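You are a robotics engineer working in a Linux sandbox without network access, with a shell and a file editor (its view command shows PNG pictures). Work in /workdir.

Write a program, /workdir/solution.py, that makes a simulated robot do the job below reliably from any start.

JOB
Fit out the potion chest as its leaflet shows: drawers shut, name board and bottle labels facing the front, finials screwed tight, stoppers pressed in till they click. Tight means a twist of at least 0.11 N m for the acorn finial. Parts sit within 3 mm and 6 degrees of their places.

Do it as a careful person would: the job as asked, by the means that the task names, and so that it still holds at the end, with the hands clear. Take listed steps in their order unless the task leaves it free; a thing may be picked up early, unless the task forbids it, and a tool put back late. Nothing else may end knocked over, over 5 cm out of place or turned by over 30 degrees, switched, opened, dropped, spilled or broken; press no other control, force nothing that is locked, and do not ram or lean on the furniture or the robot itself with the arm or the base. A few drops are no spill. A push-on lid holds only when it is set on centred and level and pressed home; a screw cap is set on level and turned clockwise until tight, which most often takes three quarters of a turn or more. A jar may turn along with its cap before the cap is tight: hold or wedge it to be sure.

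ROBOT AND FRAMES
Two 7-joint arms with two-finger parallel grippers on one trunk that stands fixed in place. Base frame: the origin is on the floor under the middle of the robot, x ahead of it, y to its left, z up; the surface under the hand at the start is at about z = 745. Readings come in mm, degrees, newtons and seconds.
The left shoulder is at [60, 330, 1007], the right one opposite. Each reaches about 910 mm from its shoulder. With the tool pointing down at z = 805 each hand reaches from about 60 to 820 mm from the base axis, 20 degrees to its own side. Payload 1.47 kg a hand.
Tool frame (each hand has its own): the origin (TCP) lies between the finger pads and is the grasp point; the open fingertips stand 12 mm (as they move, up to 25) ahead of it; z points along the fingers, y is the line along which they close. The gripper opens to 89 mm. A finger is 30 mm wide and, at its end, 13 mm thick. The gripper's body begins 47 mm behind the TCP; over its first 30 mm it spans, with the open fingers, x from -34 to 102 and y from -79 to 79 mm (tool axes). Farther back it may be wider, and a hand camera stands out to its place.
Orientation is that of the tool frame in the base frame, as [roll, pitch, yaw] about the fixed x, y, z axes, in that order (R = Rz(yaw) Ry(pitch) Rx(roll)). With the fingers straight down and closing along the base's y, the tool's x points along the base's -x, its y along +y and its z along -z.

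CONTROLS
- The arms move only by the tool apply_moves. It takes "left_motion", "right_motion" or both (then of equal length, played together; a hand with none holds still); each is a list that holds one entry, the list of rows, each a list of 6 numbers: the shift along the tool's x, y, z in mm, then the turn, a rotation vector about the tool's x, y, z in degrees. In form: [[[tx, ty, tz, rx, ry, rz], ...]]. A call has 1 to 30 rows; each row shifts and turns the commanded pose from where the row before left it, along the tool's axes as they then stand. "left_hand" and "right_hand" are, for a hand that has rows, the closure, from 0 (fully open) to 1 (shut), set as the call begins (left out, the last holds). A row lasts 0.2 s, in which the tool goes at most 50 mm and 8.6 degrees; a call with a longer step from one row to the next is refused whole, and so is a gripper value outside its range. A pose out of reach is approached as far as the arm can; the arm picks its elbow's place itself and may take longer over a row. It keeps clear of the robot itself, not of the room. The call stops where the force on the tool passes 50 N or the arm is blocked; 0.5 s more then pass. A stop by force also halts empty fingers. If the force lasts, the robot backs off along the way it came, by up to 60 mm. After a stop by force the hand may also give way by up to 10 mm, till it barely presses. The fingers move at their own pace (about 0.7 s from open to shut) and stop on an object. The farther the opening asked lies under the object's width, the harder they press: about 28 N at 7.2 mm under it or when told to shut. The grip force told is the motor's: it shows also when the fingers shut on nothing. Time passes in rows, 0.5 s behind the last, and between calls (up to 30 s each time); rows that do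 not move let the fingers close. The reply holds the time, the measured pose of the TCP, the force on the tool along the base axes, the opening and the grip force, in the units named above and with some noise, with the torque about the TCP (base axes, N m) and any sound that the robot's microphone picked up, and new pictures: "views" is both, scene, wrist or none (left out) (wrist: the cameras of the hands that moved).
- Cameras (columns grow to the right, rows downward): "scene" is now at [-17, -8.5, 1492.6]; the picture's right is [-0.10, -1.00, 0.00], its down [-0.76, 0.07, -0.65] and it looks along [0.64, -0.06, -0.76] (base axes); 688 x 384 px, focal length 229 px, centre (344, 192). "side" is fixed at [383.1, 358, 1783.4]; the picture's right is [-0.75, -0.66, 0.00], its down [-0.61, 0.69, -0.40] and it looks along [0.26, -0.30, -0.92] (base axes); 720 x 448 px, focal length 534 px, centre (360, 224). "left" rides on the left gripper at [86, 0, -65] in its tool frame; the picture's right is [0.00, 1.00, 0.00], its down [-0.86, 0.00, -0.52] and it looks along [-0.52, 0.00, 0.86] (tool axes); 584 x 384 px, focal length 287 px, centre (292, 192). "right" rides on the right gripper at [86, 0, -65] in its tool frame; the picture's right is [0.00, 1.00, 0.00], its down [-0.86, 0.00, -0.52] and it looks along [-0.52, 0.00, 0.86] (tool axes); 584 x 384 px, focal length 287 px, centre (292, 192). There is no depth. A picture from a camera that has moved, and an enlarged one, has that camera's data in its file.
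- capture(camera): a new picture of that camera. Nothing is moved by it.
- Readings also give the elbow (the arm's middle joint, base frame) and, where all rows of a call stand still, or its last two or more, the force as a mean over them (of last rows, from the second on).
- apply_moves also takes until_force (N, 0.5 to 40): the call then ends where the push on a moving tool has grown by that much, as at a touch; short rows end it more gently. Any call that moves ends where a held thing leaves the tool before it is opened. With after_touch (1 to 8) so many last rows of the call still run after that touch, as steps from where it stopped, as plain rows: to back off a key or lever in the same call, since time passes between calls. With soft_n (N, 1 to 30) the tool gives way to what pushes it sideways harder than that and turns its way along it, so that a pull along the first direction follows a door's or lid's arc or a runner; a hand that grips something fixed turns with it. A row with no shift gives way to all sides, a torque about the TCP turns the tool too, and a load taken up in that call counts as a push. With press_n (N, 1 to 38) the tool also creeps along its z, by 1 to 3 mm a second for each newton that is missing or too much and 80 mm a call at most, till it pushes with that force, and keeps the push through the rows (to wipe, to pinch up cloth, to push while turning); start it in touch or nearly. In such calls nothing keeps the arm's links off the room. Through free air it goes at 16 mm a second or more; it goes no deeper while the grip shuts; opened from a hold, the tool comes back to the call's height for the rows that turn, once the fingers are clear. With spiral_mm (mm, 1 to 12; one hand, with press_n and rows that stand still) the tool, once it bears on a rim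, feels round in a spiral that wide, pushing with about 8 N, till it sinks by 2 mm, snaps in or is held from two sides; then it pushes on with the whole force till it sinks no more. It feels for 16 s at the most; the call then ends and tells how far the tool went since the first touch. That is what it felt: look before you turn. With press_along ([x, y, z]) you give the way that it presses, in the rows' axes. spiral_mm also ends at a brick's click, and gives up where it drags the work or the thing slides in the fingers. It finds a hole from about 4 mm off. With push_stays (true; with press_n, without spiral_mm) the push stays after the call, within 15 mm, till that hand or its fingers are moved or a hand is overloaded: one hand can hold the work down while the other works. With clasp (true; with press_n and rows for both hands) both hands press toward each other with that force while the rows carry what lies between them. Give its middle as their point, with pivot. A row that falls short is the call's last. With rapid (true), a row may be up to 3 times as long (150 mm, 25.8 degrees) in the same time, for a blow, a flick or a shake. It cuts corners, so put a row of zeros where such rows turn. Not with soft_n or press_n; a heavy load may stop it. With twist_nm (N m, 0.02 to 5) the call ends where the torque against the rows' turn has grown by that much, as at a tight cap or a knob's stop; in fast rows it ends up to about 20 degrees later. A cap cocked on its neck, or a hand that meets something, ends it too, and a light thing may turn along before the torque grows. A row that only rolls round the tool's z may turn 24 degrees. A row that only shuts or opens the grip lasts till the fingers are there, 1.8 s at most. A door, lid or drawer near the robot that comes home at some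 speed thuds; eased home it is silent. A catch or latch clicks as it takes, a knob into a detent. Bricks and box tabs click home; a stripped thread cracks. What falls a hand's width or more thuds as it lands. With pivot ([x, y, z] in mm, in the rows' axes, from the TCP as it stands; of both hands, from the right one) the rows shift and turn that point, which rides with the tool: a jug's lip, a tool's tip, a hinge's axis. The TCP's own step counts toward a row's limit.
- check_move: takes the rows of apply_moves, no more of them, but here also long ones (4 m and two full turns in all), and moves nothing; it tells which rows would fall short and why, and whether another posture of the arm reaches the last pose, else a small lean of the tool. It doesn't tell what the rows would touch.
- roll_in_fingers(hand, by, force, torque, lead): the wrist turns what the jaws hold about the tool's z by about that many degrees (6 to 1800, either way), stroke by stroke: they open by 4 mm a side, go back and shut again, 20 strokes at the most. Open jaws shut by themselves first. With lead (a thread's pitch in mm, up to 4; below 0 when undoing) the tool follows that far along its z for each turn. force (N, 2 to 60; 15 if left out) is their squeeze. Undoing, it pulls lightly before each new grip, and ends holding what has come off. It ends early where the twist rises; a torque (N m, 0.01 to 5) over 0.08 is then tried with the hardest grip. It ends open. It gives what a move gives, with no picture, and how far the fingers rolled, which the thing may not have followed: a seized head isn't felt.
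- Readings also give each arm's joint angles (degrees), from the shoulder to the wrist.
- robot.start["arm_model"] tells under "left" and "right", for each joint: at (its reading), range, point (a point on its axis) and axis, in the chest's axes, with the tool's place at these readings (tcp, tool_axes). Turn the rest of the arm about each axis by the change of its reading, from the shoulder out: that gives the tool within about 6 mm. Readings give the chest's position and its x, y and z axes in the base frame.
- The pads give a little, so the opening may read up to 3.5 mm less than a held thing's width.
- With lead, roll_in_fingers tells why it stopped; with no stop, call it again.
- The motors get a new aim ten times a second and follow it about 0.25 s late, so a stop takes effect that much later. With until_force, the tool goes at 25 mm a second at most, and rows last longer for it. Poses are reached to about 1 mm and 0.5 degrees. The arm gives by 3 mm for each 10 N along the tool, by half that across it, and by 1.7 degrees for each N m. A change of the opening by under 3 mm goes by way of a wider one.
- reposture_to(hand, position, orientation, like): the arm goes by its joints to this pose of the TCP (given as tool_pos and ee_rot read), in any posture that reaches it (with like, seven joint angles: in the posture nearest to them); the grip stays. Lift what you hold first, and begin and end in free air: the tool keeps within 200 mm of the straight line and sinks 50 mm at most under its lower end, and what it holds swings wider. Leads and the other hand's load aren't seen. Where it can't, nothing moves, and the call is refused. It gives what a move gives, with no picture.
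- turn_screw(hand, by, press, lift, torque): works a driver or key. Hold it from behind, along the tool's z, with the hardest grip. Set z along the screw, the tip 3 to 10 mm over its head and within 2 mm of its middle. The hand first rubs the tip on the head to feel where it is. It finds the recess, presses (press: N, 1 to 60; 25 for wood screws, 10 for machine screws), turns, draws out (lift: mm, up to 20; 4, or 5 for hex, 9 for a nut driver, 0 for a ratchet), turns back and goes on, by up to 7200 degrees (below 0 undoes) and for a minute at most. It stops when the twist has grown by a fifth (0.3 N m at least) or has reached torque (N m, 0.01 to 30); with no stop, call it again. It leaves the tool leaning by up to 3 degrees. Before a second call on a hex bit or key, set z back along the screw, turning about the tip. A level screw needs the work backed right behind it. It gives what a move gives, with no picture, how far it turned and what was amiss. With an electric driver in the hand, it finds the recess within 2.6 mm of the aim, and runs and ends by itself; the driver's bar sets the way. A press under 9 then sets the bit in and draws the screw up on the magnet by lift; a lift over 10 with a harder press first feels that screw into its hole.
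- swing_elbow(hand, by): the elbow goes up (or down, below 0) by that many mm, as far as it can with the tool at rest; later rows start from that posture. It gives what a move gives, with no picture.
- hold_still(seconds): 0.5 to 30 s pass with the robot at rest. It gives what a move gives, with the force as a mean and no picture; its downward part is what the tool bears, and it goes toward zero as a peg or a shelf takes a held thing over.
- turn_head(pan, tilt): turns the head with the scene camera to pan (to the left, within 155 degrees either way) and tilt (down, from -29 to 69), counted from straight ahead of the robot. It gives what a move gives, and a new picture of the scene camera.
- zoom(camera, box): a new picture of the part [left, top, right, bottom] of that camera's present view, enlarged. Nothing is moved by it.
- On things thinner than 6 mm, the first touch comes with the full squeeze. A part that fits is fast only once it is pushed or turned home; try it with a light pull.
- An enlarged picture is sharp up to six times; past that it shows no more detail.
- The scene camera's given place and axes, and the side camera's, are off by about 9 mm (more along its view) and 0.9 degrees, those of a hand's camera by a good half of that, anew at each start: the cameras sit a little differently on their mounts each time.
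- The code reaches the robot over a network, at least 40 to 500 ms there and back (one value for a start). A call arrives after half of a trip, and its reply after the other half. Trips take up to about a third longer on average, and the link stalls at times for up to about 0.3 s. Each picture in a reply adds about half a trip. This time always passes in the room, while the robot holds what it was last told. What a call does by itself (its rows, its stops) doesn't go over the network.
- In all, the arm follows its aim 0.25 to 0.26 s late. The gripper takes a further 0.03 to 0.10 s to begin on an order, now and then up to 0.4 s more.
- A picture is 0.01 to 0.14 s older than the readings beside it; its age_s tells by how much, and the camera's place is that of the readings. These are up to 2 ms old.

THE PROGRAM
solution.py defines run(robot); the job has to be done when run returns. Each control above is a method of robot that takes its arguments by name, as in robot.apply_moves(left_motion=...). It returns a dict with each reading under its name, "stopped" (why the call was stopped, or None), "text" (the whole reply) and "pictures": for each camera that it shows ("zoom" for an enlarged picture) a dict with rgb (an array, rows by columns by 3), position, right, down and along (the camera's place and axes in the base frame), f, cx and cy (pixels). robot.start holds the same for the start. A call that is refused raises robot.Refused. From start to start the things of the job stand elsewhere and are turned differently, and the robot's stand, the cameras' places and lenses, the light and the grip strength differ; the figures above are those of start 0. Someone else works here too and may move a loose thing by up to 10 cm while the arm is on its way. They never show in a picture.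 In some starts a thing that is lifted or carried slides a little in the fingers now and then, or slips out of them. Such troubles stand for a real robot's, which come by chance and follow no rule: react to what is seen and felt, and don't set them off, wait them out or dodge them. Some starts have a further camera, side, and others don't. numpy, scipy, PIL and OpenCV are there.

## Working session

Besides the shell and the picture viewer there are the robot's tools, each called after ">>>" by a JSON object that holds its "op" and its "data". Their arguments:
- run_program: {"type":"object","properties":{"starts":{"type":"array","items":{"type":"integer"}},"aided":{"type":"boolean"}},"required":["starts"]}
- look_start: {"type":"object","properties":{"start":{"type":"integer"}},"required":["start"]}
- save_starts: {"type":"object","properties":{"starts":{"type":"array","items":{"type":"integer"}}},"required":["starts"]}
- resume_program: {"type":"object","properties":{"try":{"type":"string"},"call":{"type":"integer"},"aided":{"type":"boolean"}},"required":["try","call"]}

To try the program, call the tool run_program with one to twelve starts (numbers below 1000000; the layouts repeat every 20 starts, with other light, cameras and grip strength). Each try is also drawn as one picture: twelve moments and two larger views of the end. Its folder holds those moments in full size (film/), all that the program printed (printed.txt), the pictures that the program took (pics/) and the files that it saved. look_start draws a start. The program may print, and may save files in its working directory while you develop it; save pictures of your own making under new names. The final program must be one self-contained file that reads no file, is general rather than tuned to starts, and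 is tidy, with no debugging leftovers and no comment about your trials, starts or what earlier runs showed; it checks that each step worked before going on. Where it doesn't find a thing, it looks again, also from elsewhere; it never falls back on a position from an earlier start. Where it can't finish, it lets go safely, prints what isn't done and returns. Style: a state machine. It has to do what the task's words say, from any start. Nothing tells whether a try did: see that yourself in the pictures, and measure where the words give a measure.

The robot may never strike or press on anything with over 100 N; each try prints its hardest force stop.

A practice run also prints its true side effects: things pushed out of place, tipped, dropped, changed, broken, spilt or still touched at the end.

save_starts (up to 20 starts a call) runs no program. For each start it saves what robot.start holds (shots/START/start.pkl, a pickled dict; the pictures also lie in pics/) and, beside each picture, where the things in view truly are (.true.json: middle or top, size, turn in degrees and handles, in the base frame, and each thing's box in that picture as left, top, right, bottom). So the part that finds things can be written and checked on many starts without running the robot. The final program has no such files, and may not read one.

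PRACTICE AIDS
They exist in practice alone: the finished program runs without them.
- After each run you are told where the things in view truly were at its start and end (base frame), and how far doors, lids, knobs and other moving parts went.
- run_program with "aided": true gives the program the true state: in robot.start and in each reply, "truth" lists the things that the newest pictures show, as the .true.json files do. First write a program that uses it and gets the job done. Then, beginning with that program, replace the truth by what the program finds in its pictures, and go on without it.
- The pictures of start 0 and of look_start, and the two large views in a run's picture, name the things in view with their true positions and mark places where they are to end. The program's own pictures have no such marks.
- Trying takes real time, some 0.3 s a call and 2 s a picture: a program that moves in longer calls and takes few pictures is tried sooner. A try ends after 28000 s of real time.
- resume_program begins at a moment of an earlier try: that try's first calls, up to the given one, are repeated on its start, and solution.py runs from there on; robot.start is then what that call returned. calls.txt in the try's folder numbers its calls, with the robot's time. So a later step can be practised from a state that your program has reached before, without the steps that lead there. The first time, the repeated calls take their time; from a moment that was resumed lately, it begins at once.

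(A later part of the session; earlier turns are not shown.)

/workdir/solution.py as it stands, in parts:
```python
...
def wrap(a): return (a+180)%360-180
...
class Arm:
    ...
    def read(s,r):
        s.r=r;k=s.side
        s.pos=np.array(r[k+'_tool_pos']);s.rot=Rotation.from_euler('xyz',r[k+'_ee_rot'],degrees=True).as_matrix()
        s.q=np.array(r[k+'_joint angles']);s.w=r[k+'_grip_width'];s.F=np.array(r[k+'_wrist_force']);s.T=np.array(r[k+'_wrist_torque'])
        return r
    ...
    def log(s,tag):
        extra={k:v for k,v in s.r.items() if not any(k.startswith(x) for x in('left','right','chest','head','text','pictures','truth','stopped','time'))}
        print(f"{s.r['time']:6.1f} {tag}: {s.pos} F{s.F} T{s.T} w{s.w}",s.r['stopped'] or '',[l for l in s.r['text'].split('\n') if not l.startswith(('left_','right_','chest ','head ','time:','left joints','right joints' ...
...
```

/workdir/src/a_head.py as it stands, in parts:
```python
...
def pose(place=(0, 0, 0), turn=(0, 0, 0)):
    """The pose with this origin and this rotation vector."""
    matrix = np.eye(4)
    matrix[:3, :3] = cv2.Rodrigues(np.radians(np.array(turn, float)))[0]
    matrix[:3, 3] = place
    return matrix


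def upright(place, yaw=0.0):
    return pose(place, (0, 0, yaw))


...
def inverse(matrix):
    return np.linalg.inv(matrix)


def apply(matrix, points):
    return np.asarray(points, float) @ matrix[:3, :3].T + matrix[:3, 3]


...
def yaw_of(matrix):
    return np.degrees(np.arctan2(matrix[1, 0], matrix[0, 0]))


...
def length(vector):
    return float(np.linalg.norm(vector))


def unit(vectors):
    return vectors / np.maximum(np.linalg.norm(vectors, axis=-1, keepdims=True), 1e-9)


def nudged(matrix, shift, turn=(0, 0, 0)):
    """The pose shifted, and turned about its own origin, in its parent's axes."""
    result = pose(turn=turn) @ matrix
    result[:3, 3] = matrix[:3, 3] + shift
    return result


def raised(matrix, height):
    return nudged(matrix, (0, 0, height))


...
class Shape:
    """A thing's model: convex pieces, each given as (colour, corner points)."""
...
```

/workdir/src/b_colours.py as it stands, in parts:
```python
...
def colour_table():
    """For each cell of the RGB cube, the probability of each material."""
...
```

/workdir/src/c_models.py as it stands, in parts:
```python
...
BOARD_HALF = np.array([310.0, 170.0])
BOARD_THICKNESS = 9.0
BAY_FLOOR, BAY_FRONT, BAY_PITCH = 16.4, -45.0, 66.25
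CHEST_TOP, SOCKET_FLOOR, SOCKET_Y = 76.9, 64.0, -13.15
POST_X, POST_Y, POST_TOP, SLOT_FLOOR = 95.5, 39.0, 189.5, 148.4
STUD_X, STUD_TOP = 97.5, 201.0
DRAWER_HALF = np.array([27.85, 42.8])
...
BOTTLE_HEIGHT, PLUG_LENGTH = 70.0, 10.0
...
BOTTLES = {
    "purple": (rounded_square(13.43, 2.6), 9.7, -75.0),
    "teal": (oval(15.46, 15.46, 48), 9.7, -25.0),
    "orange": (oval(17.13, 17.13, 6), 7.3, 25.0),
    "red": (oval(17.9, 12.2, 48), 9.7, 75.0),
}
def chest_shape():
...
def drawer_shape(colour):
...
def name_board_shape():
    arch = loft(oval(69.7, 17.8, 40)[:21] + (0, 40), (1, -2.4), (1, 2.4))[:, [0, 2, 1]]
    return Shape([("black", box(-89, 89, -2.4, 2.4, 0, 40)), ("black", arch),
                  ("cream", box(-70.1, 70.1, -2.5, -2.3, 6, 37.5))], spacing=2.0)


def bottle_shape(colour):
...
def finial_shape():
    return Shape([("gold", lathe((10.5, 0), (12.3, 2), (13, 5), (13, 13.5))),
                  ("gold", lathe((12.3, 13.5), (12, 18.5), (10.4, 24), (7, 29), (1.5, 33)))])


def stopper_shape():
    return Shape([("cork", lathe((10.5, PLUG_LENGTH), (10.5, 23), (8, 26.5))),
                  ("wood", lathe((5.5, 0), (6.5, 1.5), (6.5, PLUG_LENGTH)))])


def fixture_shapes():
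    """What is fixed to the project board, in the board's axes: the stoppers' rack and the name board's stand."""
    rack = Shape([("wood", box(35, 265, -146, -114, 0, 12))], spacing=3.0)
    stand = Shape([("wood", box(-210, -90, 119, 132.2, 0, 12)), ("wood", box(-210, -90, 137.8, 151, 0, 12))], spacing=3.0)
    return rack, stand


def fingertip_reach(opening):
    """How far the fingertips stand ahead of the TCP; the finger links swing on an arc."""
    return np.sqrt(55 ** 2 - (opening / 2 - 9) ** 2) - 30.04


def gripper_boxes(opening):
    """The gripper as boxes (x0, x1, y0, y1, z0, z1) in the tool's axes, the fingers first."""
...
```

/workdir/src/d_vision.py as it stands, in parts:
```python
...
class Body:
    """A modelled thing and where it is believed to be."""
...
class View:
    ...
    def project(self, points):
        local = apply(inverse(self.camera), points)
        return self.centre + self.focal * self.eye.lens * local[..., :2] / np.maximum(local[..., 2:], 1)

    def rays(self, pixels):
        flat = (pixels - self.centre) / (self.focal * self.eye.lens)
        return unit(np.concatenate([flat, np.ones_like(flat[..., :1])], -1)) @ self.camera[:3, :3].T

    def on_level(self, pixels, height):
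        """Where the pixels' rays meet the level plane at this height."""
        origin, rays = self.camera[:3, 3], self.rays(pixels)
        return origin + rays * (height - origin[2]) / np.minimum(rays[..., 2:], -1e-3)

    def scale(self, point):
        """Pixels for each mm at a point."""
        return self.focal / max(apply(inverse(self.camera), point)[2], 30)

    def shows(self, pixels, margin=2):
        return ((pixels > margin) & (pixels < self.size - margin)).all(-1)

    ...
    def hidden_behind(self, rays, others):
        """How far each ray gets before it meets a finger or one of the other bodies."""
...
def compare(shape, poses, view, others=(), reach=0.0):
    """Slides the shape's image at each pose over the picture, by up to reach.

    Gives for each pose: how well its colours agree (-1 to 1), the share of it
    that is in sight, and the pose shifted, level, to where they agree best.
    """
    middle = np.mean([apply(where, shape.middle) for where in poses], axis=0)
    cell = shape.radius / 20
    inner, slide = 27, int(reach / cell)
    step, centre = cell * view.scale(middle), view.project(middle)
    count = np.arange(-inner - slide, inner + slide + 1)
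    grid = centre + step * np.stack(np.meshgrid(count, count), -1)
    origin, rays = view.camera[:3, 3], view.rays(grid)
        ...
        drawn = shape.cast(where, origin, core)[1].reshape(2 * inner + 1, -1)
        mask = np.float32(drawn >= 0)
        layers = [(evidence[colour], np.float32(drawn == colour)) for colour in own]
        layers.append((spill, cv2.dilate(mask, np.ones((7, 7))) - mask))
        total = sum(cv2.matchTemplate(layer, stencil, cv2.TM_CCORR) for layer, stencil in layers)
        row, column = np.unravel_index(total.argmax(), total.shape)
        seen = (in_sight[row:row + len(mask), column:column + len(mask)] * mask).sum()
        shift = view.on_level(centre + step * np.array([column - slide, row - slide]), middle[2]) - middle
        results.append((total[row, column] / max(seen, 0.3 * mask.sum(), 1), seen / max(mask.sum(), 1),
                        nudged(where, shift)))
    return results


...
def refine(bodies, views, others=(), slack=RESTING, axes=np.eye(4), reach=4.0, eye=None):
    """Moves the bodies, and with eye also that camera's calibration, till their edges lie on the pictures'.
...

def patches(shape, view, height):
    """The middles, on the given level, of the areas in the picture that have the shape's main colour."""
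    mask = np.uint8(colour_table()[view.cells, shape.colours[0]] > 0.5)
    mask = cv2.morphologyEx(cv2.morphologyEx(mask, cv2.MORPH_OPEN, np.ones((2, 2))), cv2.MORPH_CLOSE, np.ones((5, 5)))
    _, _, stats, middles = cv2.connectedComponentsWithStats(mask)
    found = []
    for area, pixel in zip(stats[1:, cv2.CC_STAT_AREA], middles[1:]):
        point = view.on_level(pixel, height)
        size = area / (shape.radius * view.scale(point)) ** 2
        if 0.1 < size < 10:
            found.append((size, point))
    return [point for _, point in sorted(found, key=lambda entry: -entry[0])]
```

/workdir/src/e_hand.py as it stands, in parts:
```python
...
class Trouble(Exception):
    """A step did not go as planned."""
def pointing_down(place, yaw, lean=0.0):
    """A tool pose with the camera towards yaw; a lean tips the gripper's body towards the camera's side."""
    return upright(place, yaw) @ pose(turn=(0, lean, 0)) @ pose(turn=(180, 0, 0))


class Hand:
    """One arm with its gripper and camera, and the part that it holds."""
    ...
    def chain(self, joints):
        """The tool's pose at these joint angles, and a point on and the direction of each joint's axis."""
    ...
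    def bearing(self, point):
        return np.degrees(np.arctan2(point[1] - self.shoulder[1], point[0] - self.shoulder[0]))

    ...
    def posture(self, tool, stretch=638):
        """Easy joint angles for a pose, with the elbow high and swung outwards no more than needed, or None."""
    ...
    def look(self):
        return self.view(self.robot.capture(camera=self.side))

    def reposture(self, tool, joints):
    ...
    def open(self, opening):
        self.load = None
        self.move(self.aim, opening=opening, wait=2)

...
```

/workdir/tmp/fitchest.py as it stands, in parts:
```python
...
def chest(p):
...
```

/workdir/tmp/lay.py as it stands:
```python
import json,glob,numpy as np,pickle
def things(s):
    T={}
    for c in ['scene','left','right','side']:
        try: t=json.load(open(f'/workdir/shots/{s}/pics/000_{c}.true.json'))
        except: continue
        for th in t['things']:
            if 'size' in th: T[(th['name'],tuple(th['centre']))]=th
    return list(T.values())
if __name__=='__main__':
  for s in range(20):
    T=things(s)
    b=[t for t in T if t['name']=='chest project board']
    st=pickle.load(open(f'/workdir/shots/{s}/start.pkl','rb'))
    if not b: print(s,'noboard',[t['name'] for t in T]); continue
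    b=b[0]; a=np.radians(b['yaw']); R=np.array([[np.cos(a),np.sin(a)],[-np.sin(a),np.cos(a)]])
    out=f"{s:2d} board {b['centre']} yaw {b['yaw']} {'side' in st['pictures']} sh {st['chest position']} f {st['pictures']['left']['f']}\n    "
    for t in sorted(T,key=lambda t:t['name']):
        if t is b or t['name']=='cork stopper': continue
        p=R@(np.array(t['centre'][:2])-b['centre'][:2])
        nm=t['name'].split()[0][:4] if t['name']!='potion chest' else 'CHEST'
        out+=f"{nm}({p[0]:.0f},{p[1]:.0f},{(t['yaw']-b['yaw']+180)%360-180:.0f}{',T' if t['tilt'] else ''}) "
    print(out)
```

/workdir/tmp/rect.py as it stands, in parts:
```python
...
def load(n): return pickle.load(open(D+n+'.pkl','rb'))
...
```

```bash
cd /workdir; python - <<'E'
s=open('src/c_models.py').read()
a=s.index('def fixture_shapes');b=s.index('def fingertip_reach')
s=s[:a]+'''def board_shape():
    x, y = BOARD_HALF
    return Shape([("board", box(-x, x, -y, y, -BOARD_THICKNESS, 0))], spacing=6.0)


def fixture_shapes():
    """In the project board's axes: the stoppers' rack, the name board's stand and the room that the leaflet takes."""
    rack = Shape([("wood", box(30, 250, -152, -118, 0, 12))], spacing=2.0)
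    stand = Shape([("wood", box(-210, -90, 120, 132, 0, 12)), ("wood", box(-210, -90, 138, 150, 0, 12))], spacing=2.0)
    leaflet = Shape([("grey", np.vstack([box(-480, 40, 200, 420, -9, 0), box(-480, 40, 290, 330, 0, 260)]))], spacing=6.0)
    return rack, stand, leaflet


'''+s[b:]
open('src/c_models.py','w').write(s)

s=open('src/d_vision.py').read()
a=s.index('def patches')
s=s[:a]+'''def patches(shape, view, height, others):
    """The areas of the shape's main colour that no other body explains: each one's size and its middle on a level."""
    mask = np.uint8(colour_table()[view.cells, shape.colours[0]] > 0.5)
    mask = cv2.morphologyEx(mask, cv2.MORPH_OPEN, np.ones((2, 2)))
    rows, columns = np.nonzero(mask)
    alike = [body for body in others if shape.colours[0] in body.shape.colours]
    mask[rows, columns] = np.isinf(view.hidden_behind(view.rays(np.c_[columns, rows] + 0.5), alike))
    _, _, stats, middles = cv2.connectedComponentsWithStats(cv2.morphologyEx(mask, cv2.MORPH_CLOSE, np.ones((5, 5))))
    points = view.on_level(middles[1:], height)
    sizes = [area / (shape.radius * view.scale(point)) ** 2 for area, point in zip(stats[1:, cv2.CC_STAT_AREA], points)]
    return [(size, point) for size, point in zip(sizes, points) if 0.08 < size < 10]


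def judge(shape, poses, views, others, reach):
    """The best of the poses by the colours in all the views: its agreement, its share in sight and the pose, shifted."""
    middle = apply(poses[0], shape.middle)
    views = [view for view in views if view.shows(view.project(middle), -shape.radius * view.scale(middle) / 2)]
    if not views:
        return 0.0, 0.0, poses[0]
    results = np.array([compare(shape, poses, view, others, reach) for view in views])
    weights = results[..., 1].mean(1) * [view.scale(middle) for view in views] + 1e-6
    means = np.average(results, axis=0, weights=weights)
    best = means[:, 0].argmax()
    return means[best, 0], results[:, best, 1].max(), nudged(poses[best], means[best, 2:])
'''
s=s.replace('''    Gives for each pose: how well its colours agree (-1 to 1), the share of it
    that is in sight, and the pose shifted, level, to where they agree best.''','''    Gives for each pose: how well its colours agree (-1 to 1), the share of it
    that is in sight, and the level shift (x, y, z) at which they agree best.''')
s=s.replace('''        results.append((total[row, column] / max(seen, 0.3 * mask.sum(), 1), seen / max(mask.sum(), 1),
                        nudged(where, shift)))''','''        results.append((total[row, column] / max(seen, 0.3 * mask.sum(), 1), seen / max(mask.sum(), 1), *shift))''')
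open('src/d_vision.py','w').write(s)
E
cat > src/f_parts.py <<'E'


# --------------------------------------------------------------------- parts

class Kind(Enum):
    CHEST = auto()
    DRAWER = auto()
    NAME_BOARD = auto()
    FINIAL = auto()
    BOTTLE = auto()
    STOPPER = auto()


@dataclass(eq=False)
class Grasp:
    """A way to hold a part: the tool's pose in the part's axes, and the width between the pads."""
    tool: np.ndarray
    width: float


@dataclass(eq=False, kw_only=True)
class Part(Body):
    """A loose thing, with its place in the chest (seat) and the ways to hold it, the best first."""
    name: str
    kind: Kind
    grasps: list
    seat: np.ndarray = None
    seen: bool = False
    in_chest: np.ndarray = None
    done: bool = False
    tries: int = 0

    @property
    def round(self):
        return self.kind in (Kind.FINIAL, Kind.STOPPER)


def pinches(point, width, bite, yaws, leans=(0,)):
    """Grasps of a point of a part, with the fingertips reaching past it by bite."""
    back = pose((0, 0, bite - fingertip_reach(width)))
    return [Grasp(pointing_down(point, yaw, lean) @ back, width) for lean in leans for yaw in yaws]


def chest_part():
    grasps = [grasp for yaws, width in (((0, 180), 17.9), ((-90, 90), 21.0)) for x in (POST_X, -POST_X)
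              for grasp in pinches((x, POST_Y, 146), width, 10, yaws)]
    return Part(chest_shape(), name="chest", kind=Kind.CHEST, grasps=grasps)


def kit_parts():
    """The parts in the order in which the leaflet fits them."""
    parts = [Part(drawer_shape(colour), name=f"{colour} drawer", kind=Kind.DRAWER,
                  grasps=pinches((0, -30, 25), 55.7, 10.5, [-90]),
                  seat=pose((bay * BAY_PITCH, BAY_FRONT + DRAWER_HALF[1], BAY_FLOOR)))
             for bay, colour in enumerate(("pink", "cream", "blue"), -1)]
    grasps = [grasp for lean in (0, 15, -15) for x, z in ((0, 43), (35, 41), (-35, 41), (55, 38), (-55, 38))
              for grasp in pinches((x, 0, z), 4.9, 10, (0, 180), [lean])]
    parts.append(Part(name_board_shape(), name="name board", kind=Kind.NAME_BOARD, grasps=grasps,
                      seat=pose((0, POST_Y, SLOT_FLOOR))))
    parts += [Part(finial_shape(), name=f"{name} finial", kind=Kind.FINIAL, seat=pose((x, POST_Y, POST_TOP)),
                   grasps=pinches((0, 0, 11), 26, 4.5, [-90])) for name, x in (("left", -STUD_X), ("right", STUD_X))]
    parts += [Part(bottle_shape(colour), name=f"{colour} bottle", kind=Kind.BOTTLE, seat=pose((x, SOCKET_Y, SOCKET_FLOOR)),
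                   grasps=pinches((0, 0, 66), 19.6, 10, (-90, -80, -100, -70, -110), (0, 12)))
              for colour, (_, _, x) in BOTTLES.items()]
    parts += [Part(stopper_shape(), name=f"{colour} bottle's stopper", kind=Kind.STOPPER,
                   grasps=pinches((0, 0, 18), 21, 5.5, [-90]),
                   seat=pose((x, SOCKET_Y, SOCKET_FLOOR + BOTTLE_HEIGHT - PLUG_LENGTH)))
              for colour, (_, _, x) in BOTTLES.items()]
    return parts
E
cat > src/g_scene.py <<'E'


# --------------------------------------------------------------------- scene

TABLE_GUESS = 745.0
FREE_HEIGHT = (20, 20, 20, 0.05, 0.05, 20)


def gap(frame, boxes, points, most=40.0):
    """The least distance from boxes, given in a frame, to any of the points."""
    local = apply(inverse(frame), points)
    low, high = boxes[:, ::2], boxes[:, 1::2]
    near = local[((local > low.min(0) - most) & (local < high.max(0) + most)).all(1), None]
    return np.linalg.norm(np.maximum(np.maximum(low - near, near - high), 0), axis=2).min(initial=most)


def lowest(frame, boxes):
    """The height of the lowest corner of boxes that are given in a frame."""
    heights = boxes.reshape(-1, 3, 2) * frame[2, :3, None]
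    return frame[2, 3] + heights.min(2).sum(1).min()


def bounds(shape):
    return np.c_[shape.low, shape.high].reshape(1, 6)


class Scene:
    """What is known about the project board and the things on it."""

    def __init__(self):
        self.board = Body(board_shape(), pose((0, 0, TABLE_GUESS + BOARD_THICKNESS)))
        self.fixtures = [Body(shape) for shape in fixture_shapes()]
        self.chest, self.parts = chest_part(), kit_parts()

    @property
    def level(self):
        return self.board.where[2, 3]

    def things(self, *but):
        """The loose things whose places are known."""
        return [part for part in [self.chest] + self.parts if part.seen and part not in but]

    def missing(self):
        return [part for part in [self.chest] + self.parts if not part.seen]

    def obstacles(self, *but):
        clouds = [apply(self.board.where, fixture.shape.cloud) for fixture in self.fixtures if fixture not in but]
        return np.vstack(clouds + [apply(part.where, part.shape.cloud) for part in self.things(*but)])

    def on_board(self, point, margin=0.0):
        return (np.abs(apply(inverse(self.board.where), point)[:2]) < BOARD_HALF + margin).all()

    def resting(self, shape, point, rest=np.eye(4)):
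        """The pose in which a shape, turned as rest, lies on the board with its middle over a point."""
        place = np.r_[point[:2] - apply(rest, shape.middle)[:2], self.level - apply(rest, shape.corners)[:, 2].min()]
        return pose(place) @ rest

    def find_board(self, views):
        """Fits the project board, with its front towards the robot, to the views."""
        shape, best = self.board.shape, (0.3, 0, None)
        for view in views:
            for _, point in patches(shape, view, self.level, ()):
                guess = pose(point)
                for reach in (200, 100, 50):
                    poses = [upright(guess[:3, 3], yaw) for yaw in range(-150, -29, 4)]
                    result = judge(shape, poses, views, (), reach)
                    guess = result[2]
                best = max(best, result, key=lambda entry: entry[0])
        if best[2] is None:
            return False
        board = Body(shape, best[2])
        for reach in (40, 15):
            share = refine([board], views, reach=reach)[0]
        self.board = board if share > 0.1 else self.board
        return share > 0.1

    def find(self, part, views):
        """Seeks a part, anywhere on or beside the board, in the views."""
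        others, shape = self.things(part), part.shape
        leads = [(size, point, view) for view in views
                 for size, point in patches(shape, view, self.level + shape.middle[2], others) if self.on_board(point, 60)]
        yaws = [0] if part.round else range(0, 360, 15)
        tried, best = [], (0.25, 0, None)
        for _, point, view in sorted(leads, key=lambda lead: abs(np.log(lead[0] / 1.5))):
            if len(tried) < 5 and all(length(point - earlier) > 0.7 * shape.radius for earlier in tried):
                tried.append(point)
                for share, chosen in ((0.7, [view]), (0.3, views)):
                    poses = [self.resting(shape, point, upright((0, 0, 0), yaw)) for yaw in yaws]
                    result = judge(shape, poses, chosen, others, max(share * shape.radius, 10))
                    point = apply(result[2], shape.middle)
                if all(length(point - other.middle) > 15 for other in others):
                    best = max(best, result, key=lambda entry: entry[0])
        if best[2] is not None:
            part.where, part.seen = best[2], True
            refine([part], views, others, reach=shape.radius / 5)
        return best[0]

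    def calibrate(self, eye, views):
        """Finds how a camera sits on its hand, and the board's height, from views of the things from all sides."""
        things = [part for part in self.things() if part.kind is not Kind.STOPPER]
        for reach in (14, 6, 2):
            shares = refine(things, views, slack=FREE_HEIGHT, reach=reach, eye=eye)
        return shares
E
cat > src/h_paths.py <<'E'


# --------------------------------------------------------------------- paths

def clearance(scene, tool, opening, points, load=None, hold=None):
    """The room that the gripper, and what it holds, has to the points and to the board."""
    pieces = [(tool, gripper_boxes(opening))] + ([(tool @ hold, bounds(load.shape))] if load else [])
    return min(min(gap(frame, boxes, points), lowest(frame, boxes) - scene.level) for frame, boxes in pieces)


def lifted(hand, tool, height):
    """The pose raised to a height and drawn in towards the shoulder as far as the arm needs, with its posture."""
    tool = raised(tool, max(height - tool[2, 3], 0))
    inwards = unit((hand.shoulder - tool[:3, 3]) * (1, 1, 0))
    for distance in range(0, 120, 15):
        drawn = nudged(tool, distance * inwards)
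        joints = hand.posture(drawn)
        if joints is not None:
            return drawn, joints
    return None


def travel(scene, hand, goal, margin=15.0):
    """Takes the hand to a pose in free air, by the lowest way on which it clears everything."""
    final = hand.posture(goal)
    if final is None:
        raise Trouble(f"the {hand.side} hand cannot reach its place")
    points = scene.obstacles(hand.load)

    def room(joints):
        return clearance(scene, hand.chain(joints)[0], hand.opening, points, hand.load, hand.hold)

    def clear(first, last):
        """Whether a leg keeps the margin, or near a tight end as much room as that end has."""
        count = int(np.abs((last - first) * (6, 6, 4, 4, 3, 3, 1)).max() / 8) + 2
        start, end = (hand.chain(joints)[0][:3, 3] for joints in (hand.joints, final))
        for joints in np.linspace(first, last, count)[1:-1]:
            place = hand.chain(joints)[0][:3, 3]
            allowed = [least - 2 + 0.1 * length(place - point) for least, point in zip(ends, (start, end))]
            if room(joints) < min(margin, *allowed):
                return False
        return True

    ends = room(hand.joints), room(final)
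    for height in np.arange(min(hand.tool[2, 3], goal[2, 3]), scene.level + 420, 20):
        stops = [lifted(hand, tool, height) for tool in (hand.tool, goal) if tool[2, 3] < height - 5]
        if any(stop is None for stop in stops):
            continue
        stops.append((goal, final))
        postures = [hand.joints] + [joints for _, joints in stops]
        if all(clear(first, last) for first, last in zip(postures, postures[1:])):
            for tool, joints in stops:
                if abs(joints[0] - hand.joints[0]) > 55:
                    halfway = (joints + hand.joints) / 2
                    hand.reposture(hand.chain(halfway)[0], halfway)
                hand.reposture(tool, joints)
            return
    raise Trouble(f"there is no clear way for the {hand.side} hand")


def parking(hand):
    """Where an idle hand waits, beside its own shoulder."""
    return pointing_down(hand.shoulder + (270, -160 * hand.sign, 90), 100 * hand.sign)


def vantage(scene, hand, point, wrist, lean, distance):
    """A pose, clear of everything, from which the hand's camera looks at a point; wrist is its last joint's angle."""
    points = scene.obstacles(hand.load)
    turn = pointing_down((0, 0, 0), hand.bearing(point) - hand.sign * wrist, lean)
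    for farther in range(0, 200, 25):
        tool = pose(point - apply(turn @ hand.camera, (0, 0, distance + farther))) @ turn
        if hand.posture(tool) is not None and clearance(scene, tool, hand.opening, points) > 35:
            return tool
    return None
E
cat > tmp/dev.py <<'E'


# ======== dev wrapper ========
import pickle, time, traceback
np.set_printoptions(precision=2, suppress=True, linewidth=200)
class Rec:
    def __init__(s, robot):
        s._r = robot; s.Refused = robot.Refused; s.start = robot.start; s.log = []; s.n = 0; s.t = 0; s.truth = {}
    def __getattr__(s, name):
        f = getattr(s._r, name)
        def call(**kw):
            s.n += 1
            try: r = f(**kw)
            except s.Refused as e:
                s.log.append((name, kw, str(e))); print('   REFUSED', name, e); raise
            s.log.append((name, kw, r)); s.t = r.get('time', s.t)
            return r
        return call
def run(robot):
    rec = Rec(robot); t0 = time.time()
    try: dev_main(rec)
    except BaseException: traceback.print_exc(file=__import__('sys').stdout)
    pickle.dump((rec.start, rec.log), open('log.pkl', 'wb'))
    print('real', time.time() - t0, 'cpu', time.process_time(), 'sim', rec.t, 'calls', rec.n)
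E
cat > tmp/exp.py <<'E'
TOUR = ((-150, 25, 230), (-150, -10, 320), (-75, 0, 210), (0, 0, 260), (75, 20, 230), (150, 0, 210))
def dev_main(robot):
    scene = Scene(); hands = [Hand(robot, s) for s in ('left', 'right')]
    views = []
    for h in hands:
        T = pointing_down((320, -180 * h.sign, 1140), 180); h.reposture(T, h.posture(T)); views.append(h.look())
    print('board', scene.find_board(views), scene.board.where[:3, 3], yaw_of(scene.board.where))
    for p in scene.missing():
        sc = scene.find(p, views); print(p.name, round(sc, 2), p.seen and (p.middle, round(yaw_of(p.where))))
    if not scene.chest.seen: return
    for h, o in (hands[::-1], hands):
        travel(scene, o, parking(o))
        c = apply(scene.board.where, (-60 + 70 * h.sign, 0, 25)); V = []
        for wrist, lean, d in TOUR:
            T = vantage(scene, h, c, wrist, lean, d)
            print(h.side, wrist, None if T is None else T[:3, 3])
            if T is not None: travel(scene, h, T); V.append(h.look())
E
cat > build.sh <<'E'
#!/bin/bash
# build.sh final | dev [main file]
cd /workdir
cat src/[a-y]_*.py > solution.py
if [ "$1" != final ]; then cat tmp/dev.py ${2:-tmp/devmain.py} >> solution.py; fi
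python -m py_compile solution.py && wc -l solution.py
E
chmod +x build.sh; ./build.sh dev tmp/exp.py
cd tmp; cat > t5.py <<'E'
from lib import *
from lay import things
for s in map(int,sys.argv[1:]):
    class R: start=pickle.load(open(f'/workdir/shots/{s}/start.pkl','rb'))
    H=[Hand(R,k) for k in('left','right')];V=[h.view(R.start) for h in H];sc=Scene();T=things(s);t=time.time()
    print(s,'board',sc.find_board(V),sc.board.where[:3,3],yaw_of(sc.board.where),[(t['centre'],t['yaw']) for t in T if 'project' in t['name']],time.time()-t)
    for p in sc.missing():
        t=time.time();q=sc.find(p,V)
        if p.seen:
            b=min(T,key=lambda t:length(t['centre']-p.middle));print('  ',p.name,'=',b['name'],round(q,2),p.middle-b['centre'],round(wrap(yaw_of(p.where)-b['yaw'])),round(time.time()-t,1))
        else: print('  ',p.name,'not found')
E
python t5.py 0 2 7
```

```text
1046 solution.py
0 board True [582.47 -14.24 754.05] -87.37292804423868 [([574.0, 2.0, 755.0], -87.0)] 5.3832316398620605
   chest = potion chest 0.54 [ 13.17 -13.25   0.83] -1 2.4
   pink drawer = pink chest drawer 0.63 [ 9.49  0.02 -0.04] -12 1.1
   cream drawer = cream chest drawer 0.4 [22.45 11.16  0.03] 180 4.9
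   blue drawer = blue chest drawer 0.59 [10.13 -5.65  0.1 ] -1 2.0
   name board = potions name board 0.43 [-3.68  8.23 -0.1 ] -1 1.6
   left finial = acorn finial 0.47 [11.84 -9.65  0.55] -110 0.3
   right finial = acorn finial 0.43 [ 13.62 -10.16   0.55] -94 0.3
   purple bottle = purple potion bottle 0.35 [10.91 -0.34  0.02] -10 2.0
   teal bottle = teal potion bottle 0.25 [0.8  8.01 0.05] 1 1.1
   orange bottle = orange potion bottle 0.46 [15.24  0.14 -0.02] -24 1.0
   red bottle = red potion bottle 0.32 [10.78  4.77  0.03] -8 1.1
   purple bottle's stopper not found
   teal bottle's stopper not found
   orange bottle's stopper not found
   red bottle's stopper not found
2 board True [405.93 -67.13 754.29] -90.01685898436817 [([399.0, -65.0, 755.0], -90.0)] 2.5000154972076416
   chest = potion chest 0.49 [ 0.76 -4.59  0.75] -1 1.4
   pink drawer = pink chest drawer 0.38 [23.09  0.73  0.18] -180 1.1
   cream drawer = cream chest drawer 0.45 [9.42 1.9  0.25] 0 4.6
   blue drawer = blue chest drawer 0.51 [ 9.63 -0.5   0.22] 0 0.7
   name board = potions name board 0.5 [ 4.05 -1.79  0.24] 0 1.4
   left finial = acorn finial 0.87 [8.17 0.92 0.81] -94 0.2
   right finial = acorn finial 0.86 [9.2  1.99 0.8 ] -89 0.2
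   purple bottle = purple potion bottle 0.48 [3.62 1.54 0.31] -2 1.1
   teal bottle = teal potion bottle 0.43 [ 2.95 -0.57  0.27] -11 4.1
   orange bottle = orange potion bottle 0.43 [ 9.3  -0.33  0.28] 0 0.7
   red bottle = red potion bottle 0.35 [ 2.17 -0.36  0.29] 0 1.1
   purple bottle's stopper not found
   teal bottle's stopper not found
   orange bottle's stopper not found
   red bottle's stopper not found
7 board True [ 473.44 -113.36  753.77] -92.17029622853707 [([470.0, -116.0, 755.0], -92.0)] 2.4184415340423584
   chest = potion chest 0.52 [ 1.07 -6.91  0.54] 1 1.4
   pink drawer = pink chest drawer 0.7 [ 2.9   1.74 -0.16] 0 1.1
   cream drawer = cream chest drawer 0.46 [ 3.2   1.72 -0.3 ] 0 4.5
   blue drawer = blue chest drawer 0.54 [11.16  2.51  0.11] 180 1.1
   name board = potions name board 0.45 [ 2.37  0.59 -0.21] 0 0.8
   left finial = acorn finial 0.87 [-1.16 -2.17  0.38] -89 0.3
   right finial = acorn finial 0.87 [-0.32 -3.96  0.36] -127 0.3
   purple bottle = purple potion bottle 0.4 [ 0.96 -1.58 -0.08] -178 1.0
   teal bottle = teal potion bottle 0.45 [ 3.35  1.27 -0.14] -2 5.0
   orange bottle = orange potion bottle 0.53 [ 3.51  1.57 -0.06] 6 1.0
   red bottle = red potion bottle 0.48 [ 3.    1.73 -0.21] -2 1.1
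   purple bottle's stopper = cork stopper 0.5 [ 2.8   1.31 -2.98] -88 0.3
   teal bottle's stopper = cork stopper 0.49 [-1.96 -7.74 -2.98] -87 0.3
   orange bottle's stopper = cork stopper 0.48 [ 2.42  1.67 -2.98] -88 0.3
   red bottle's stopper = cork stopper 0.36 [ 2.54  1.69 -2.98] -88 0.3
```

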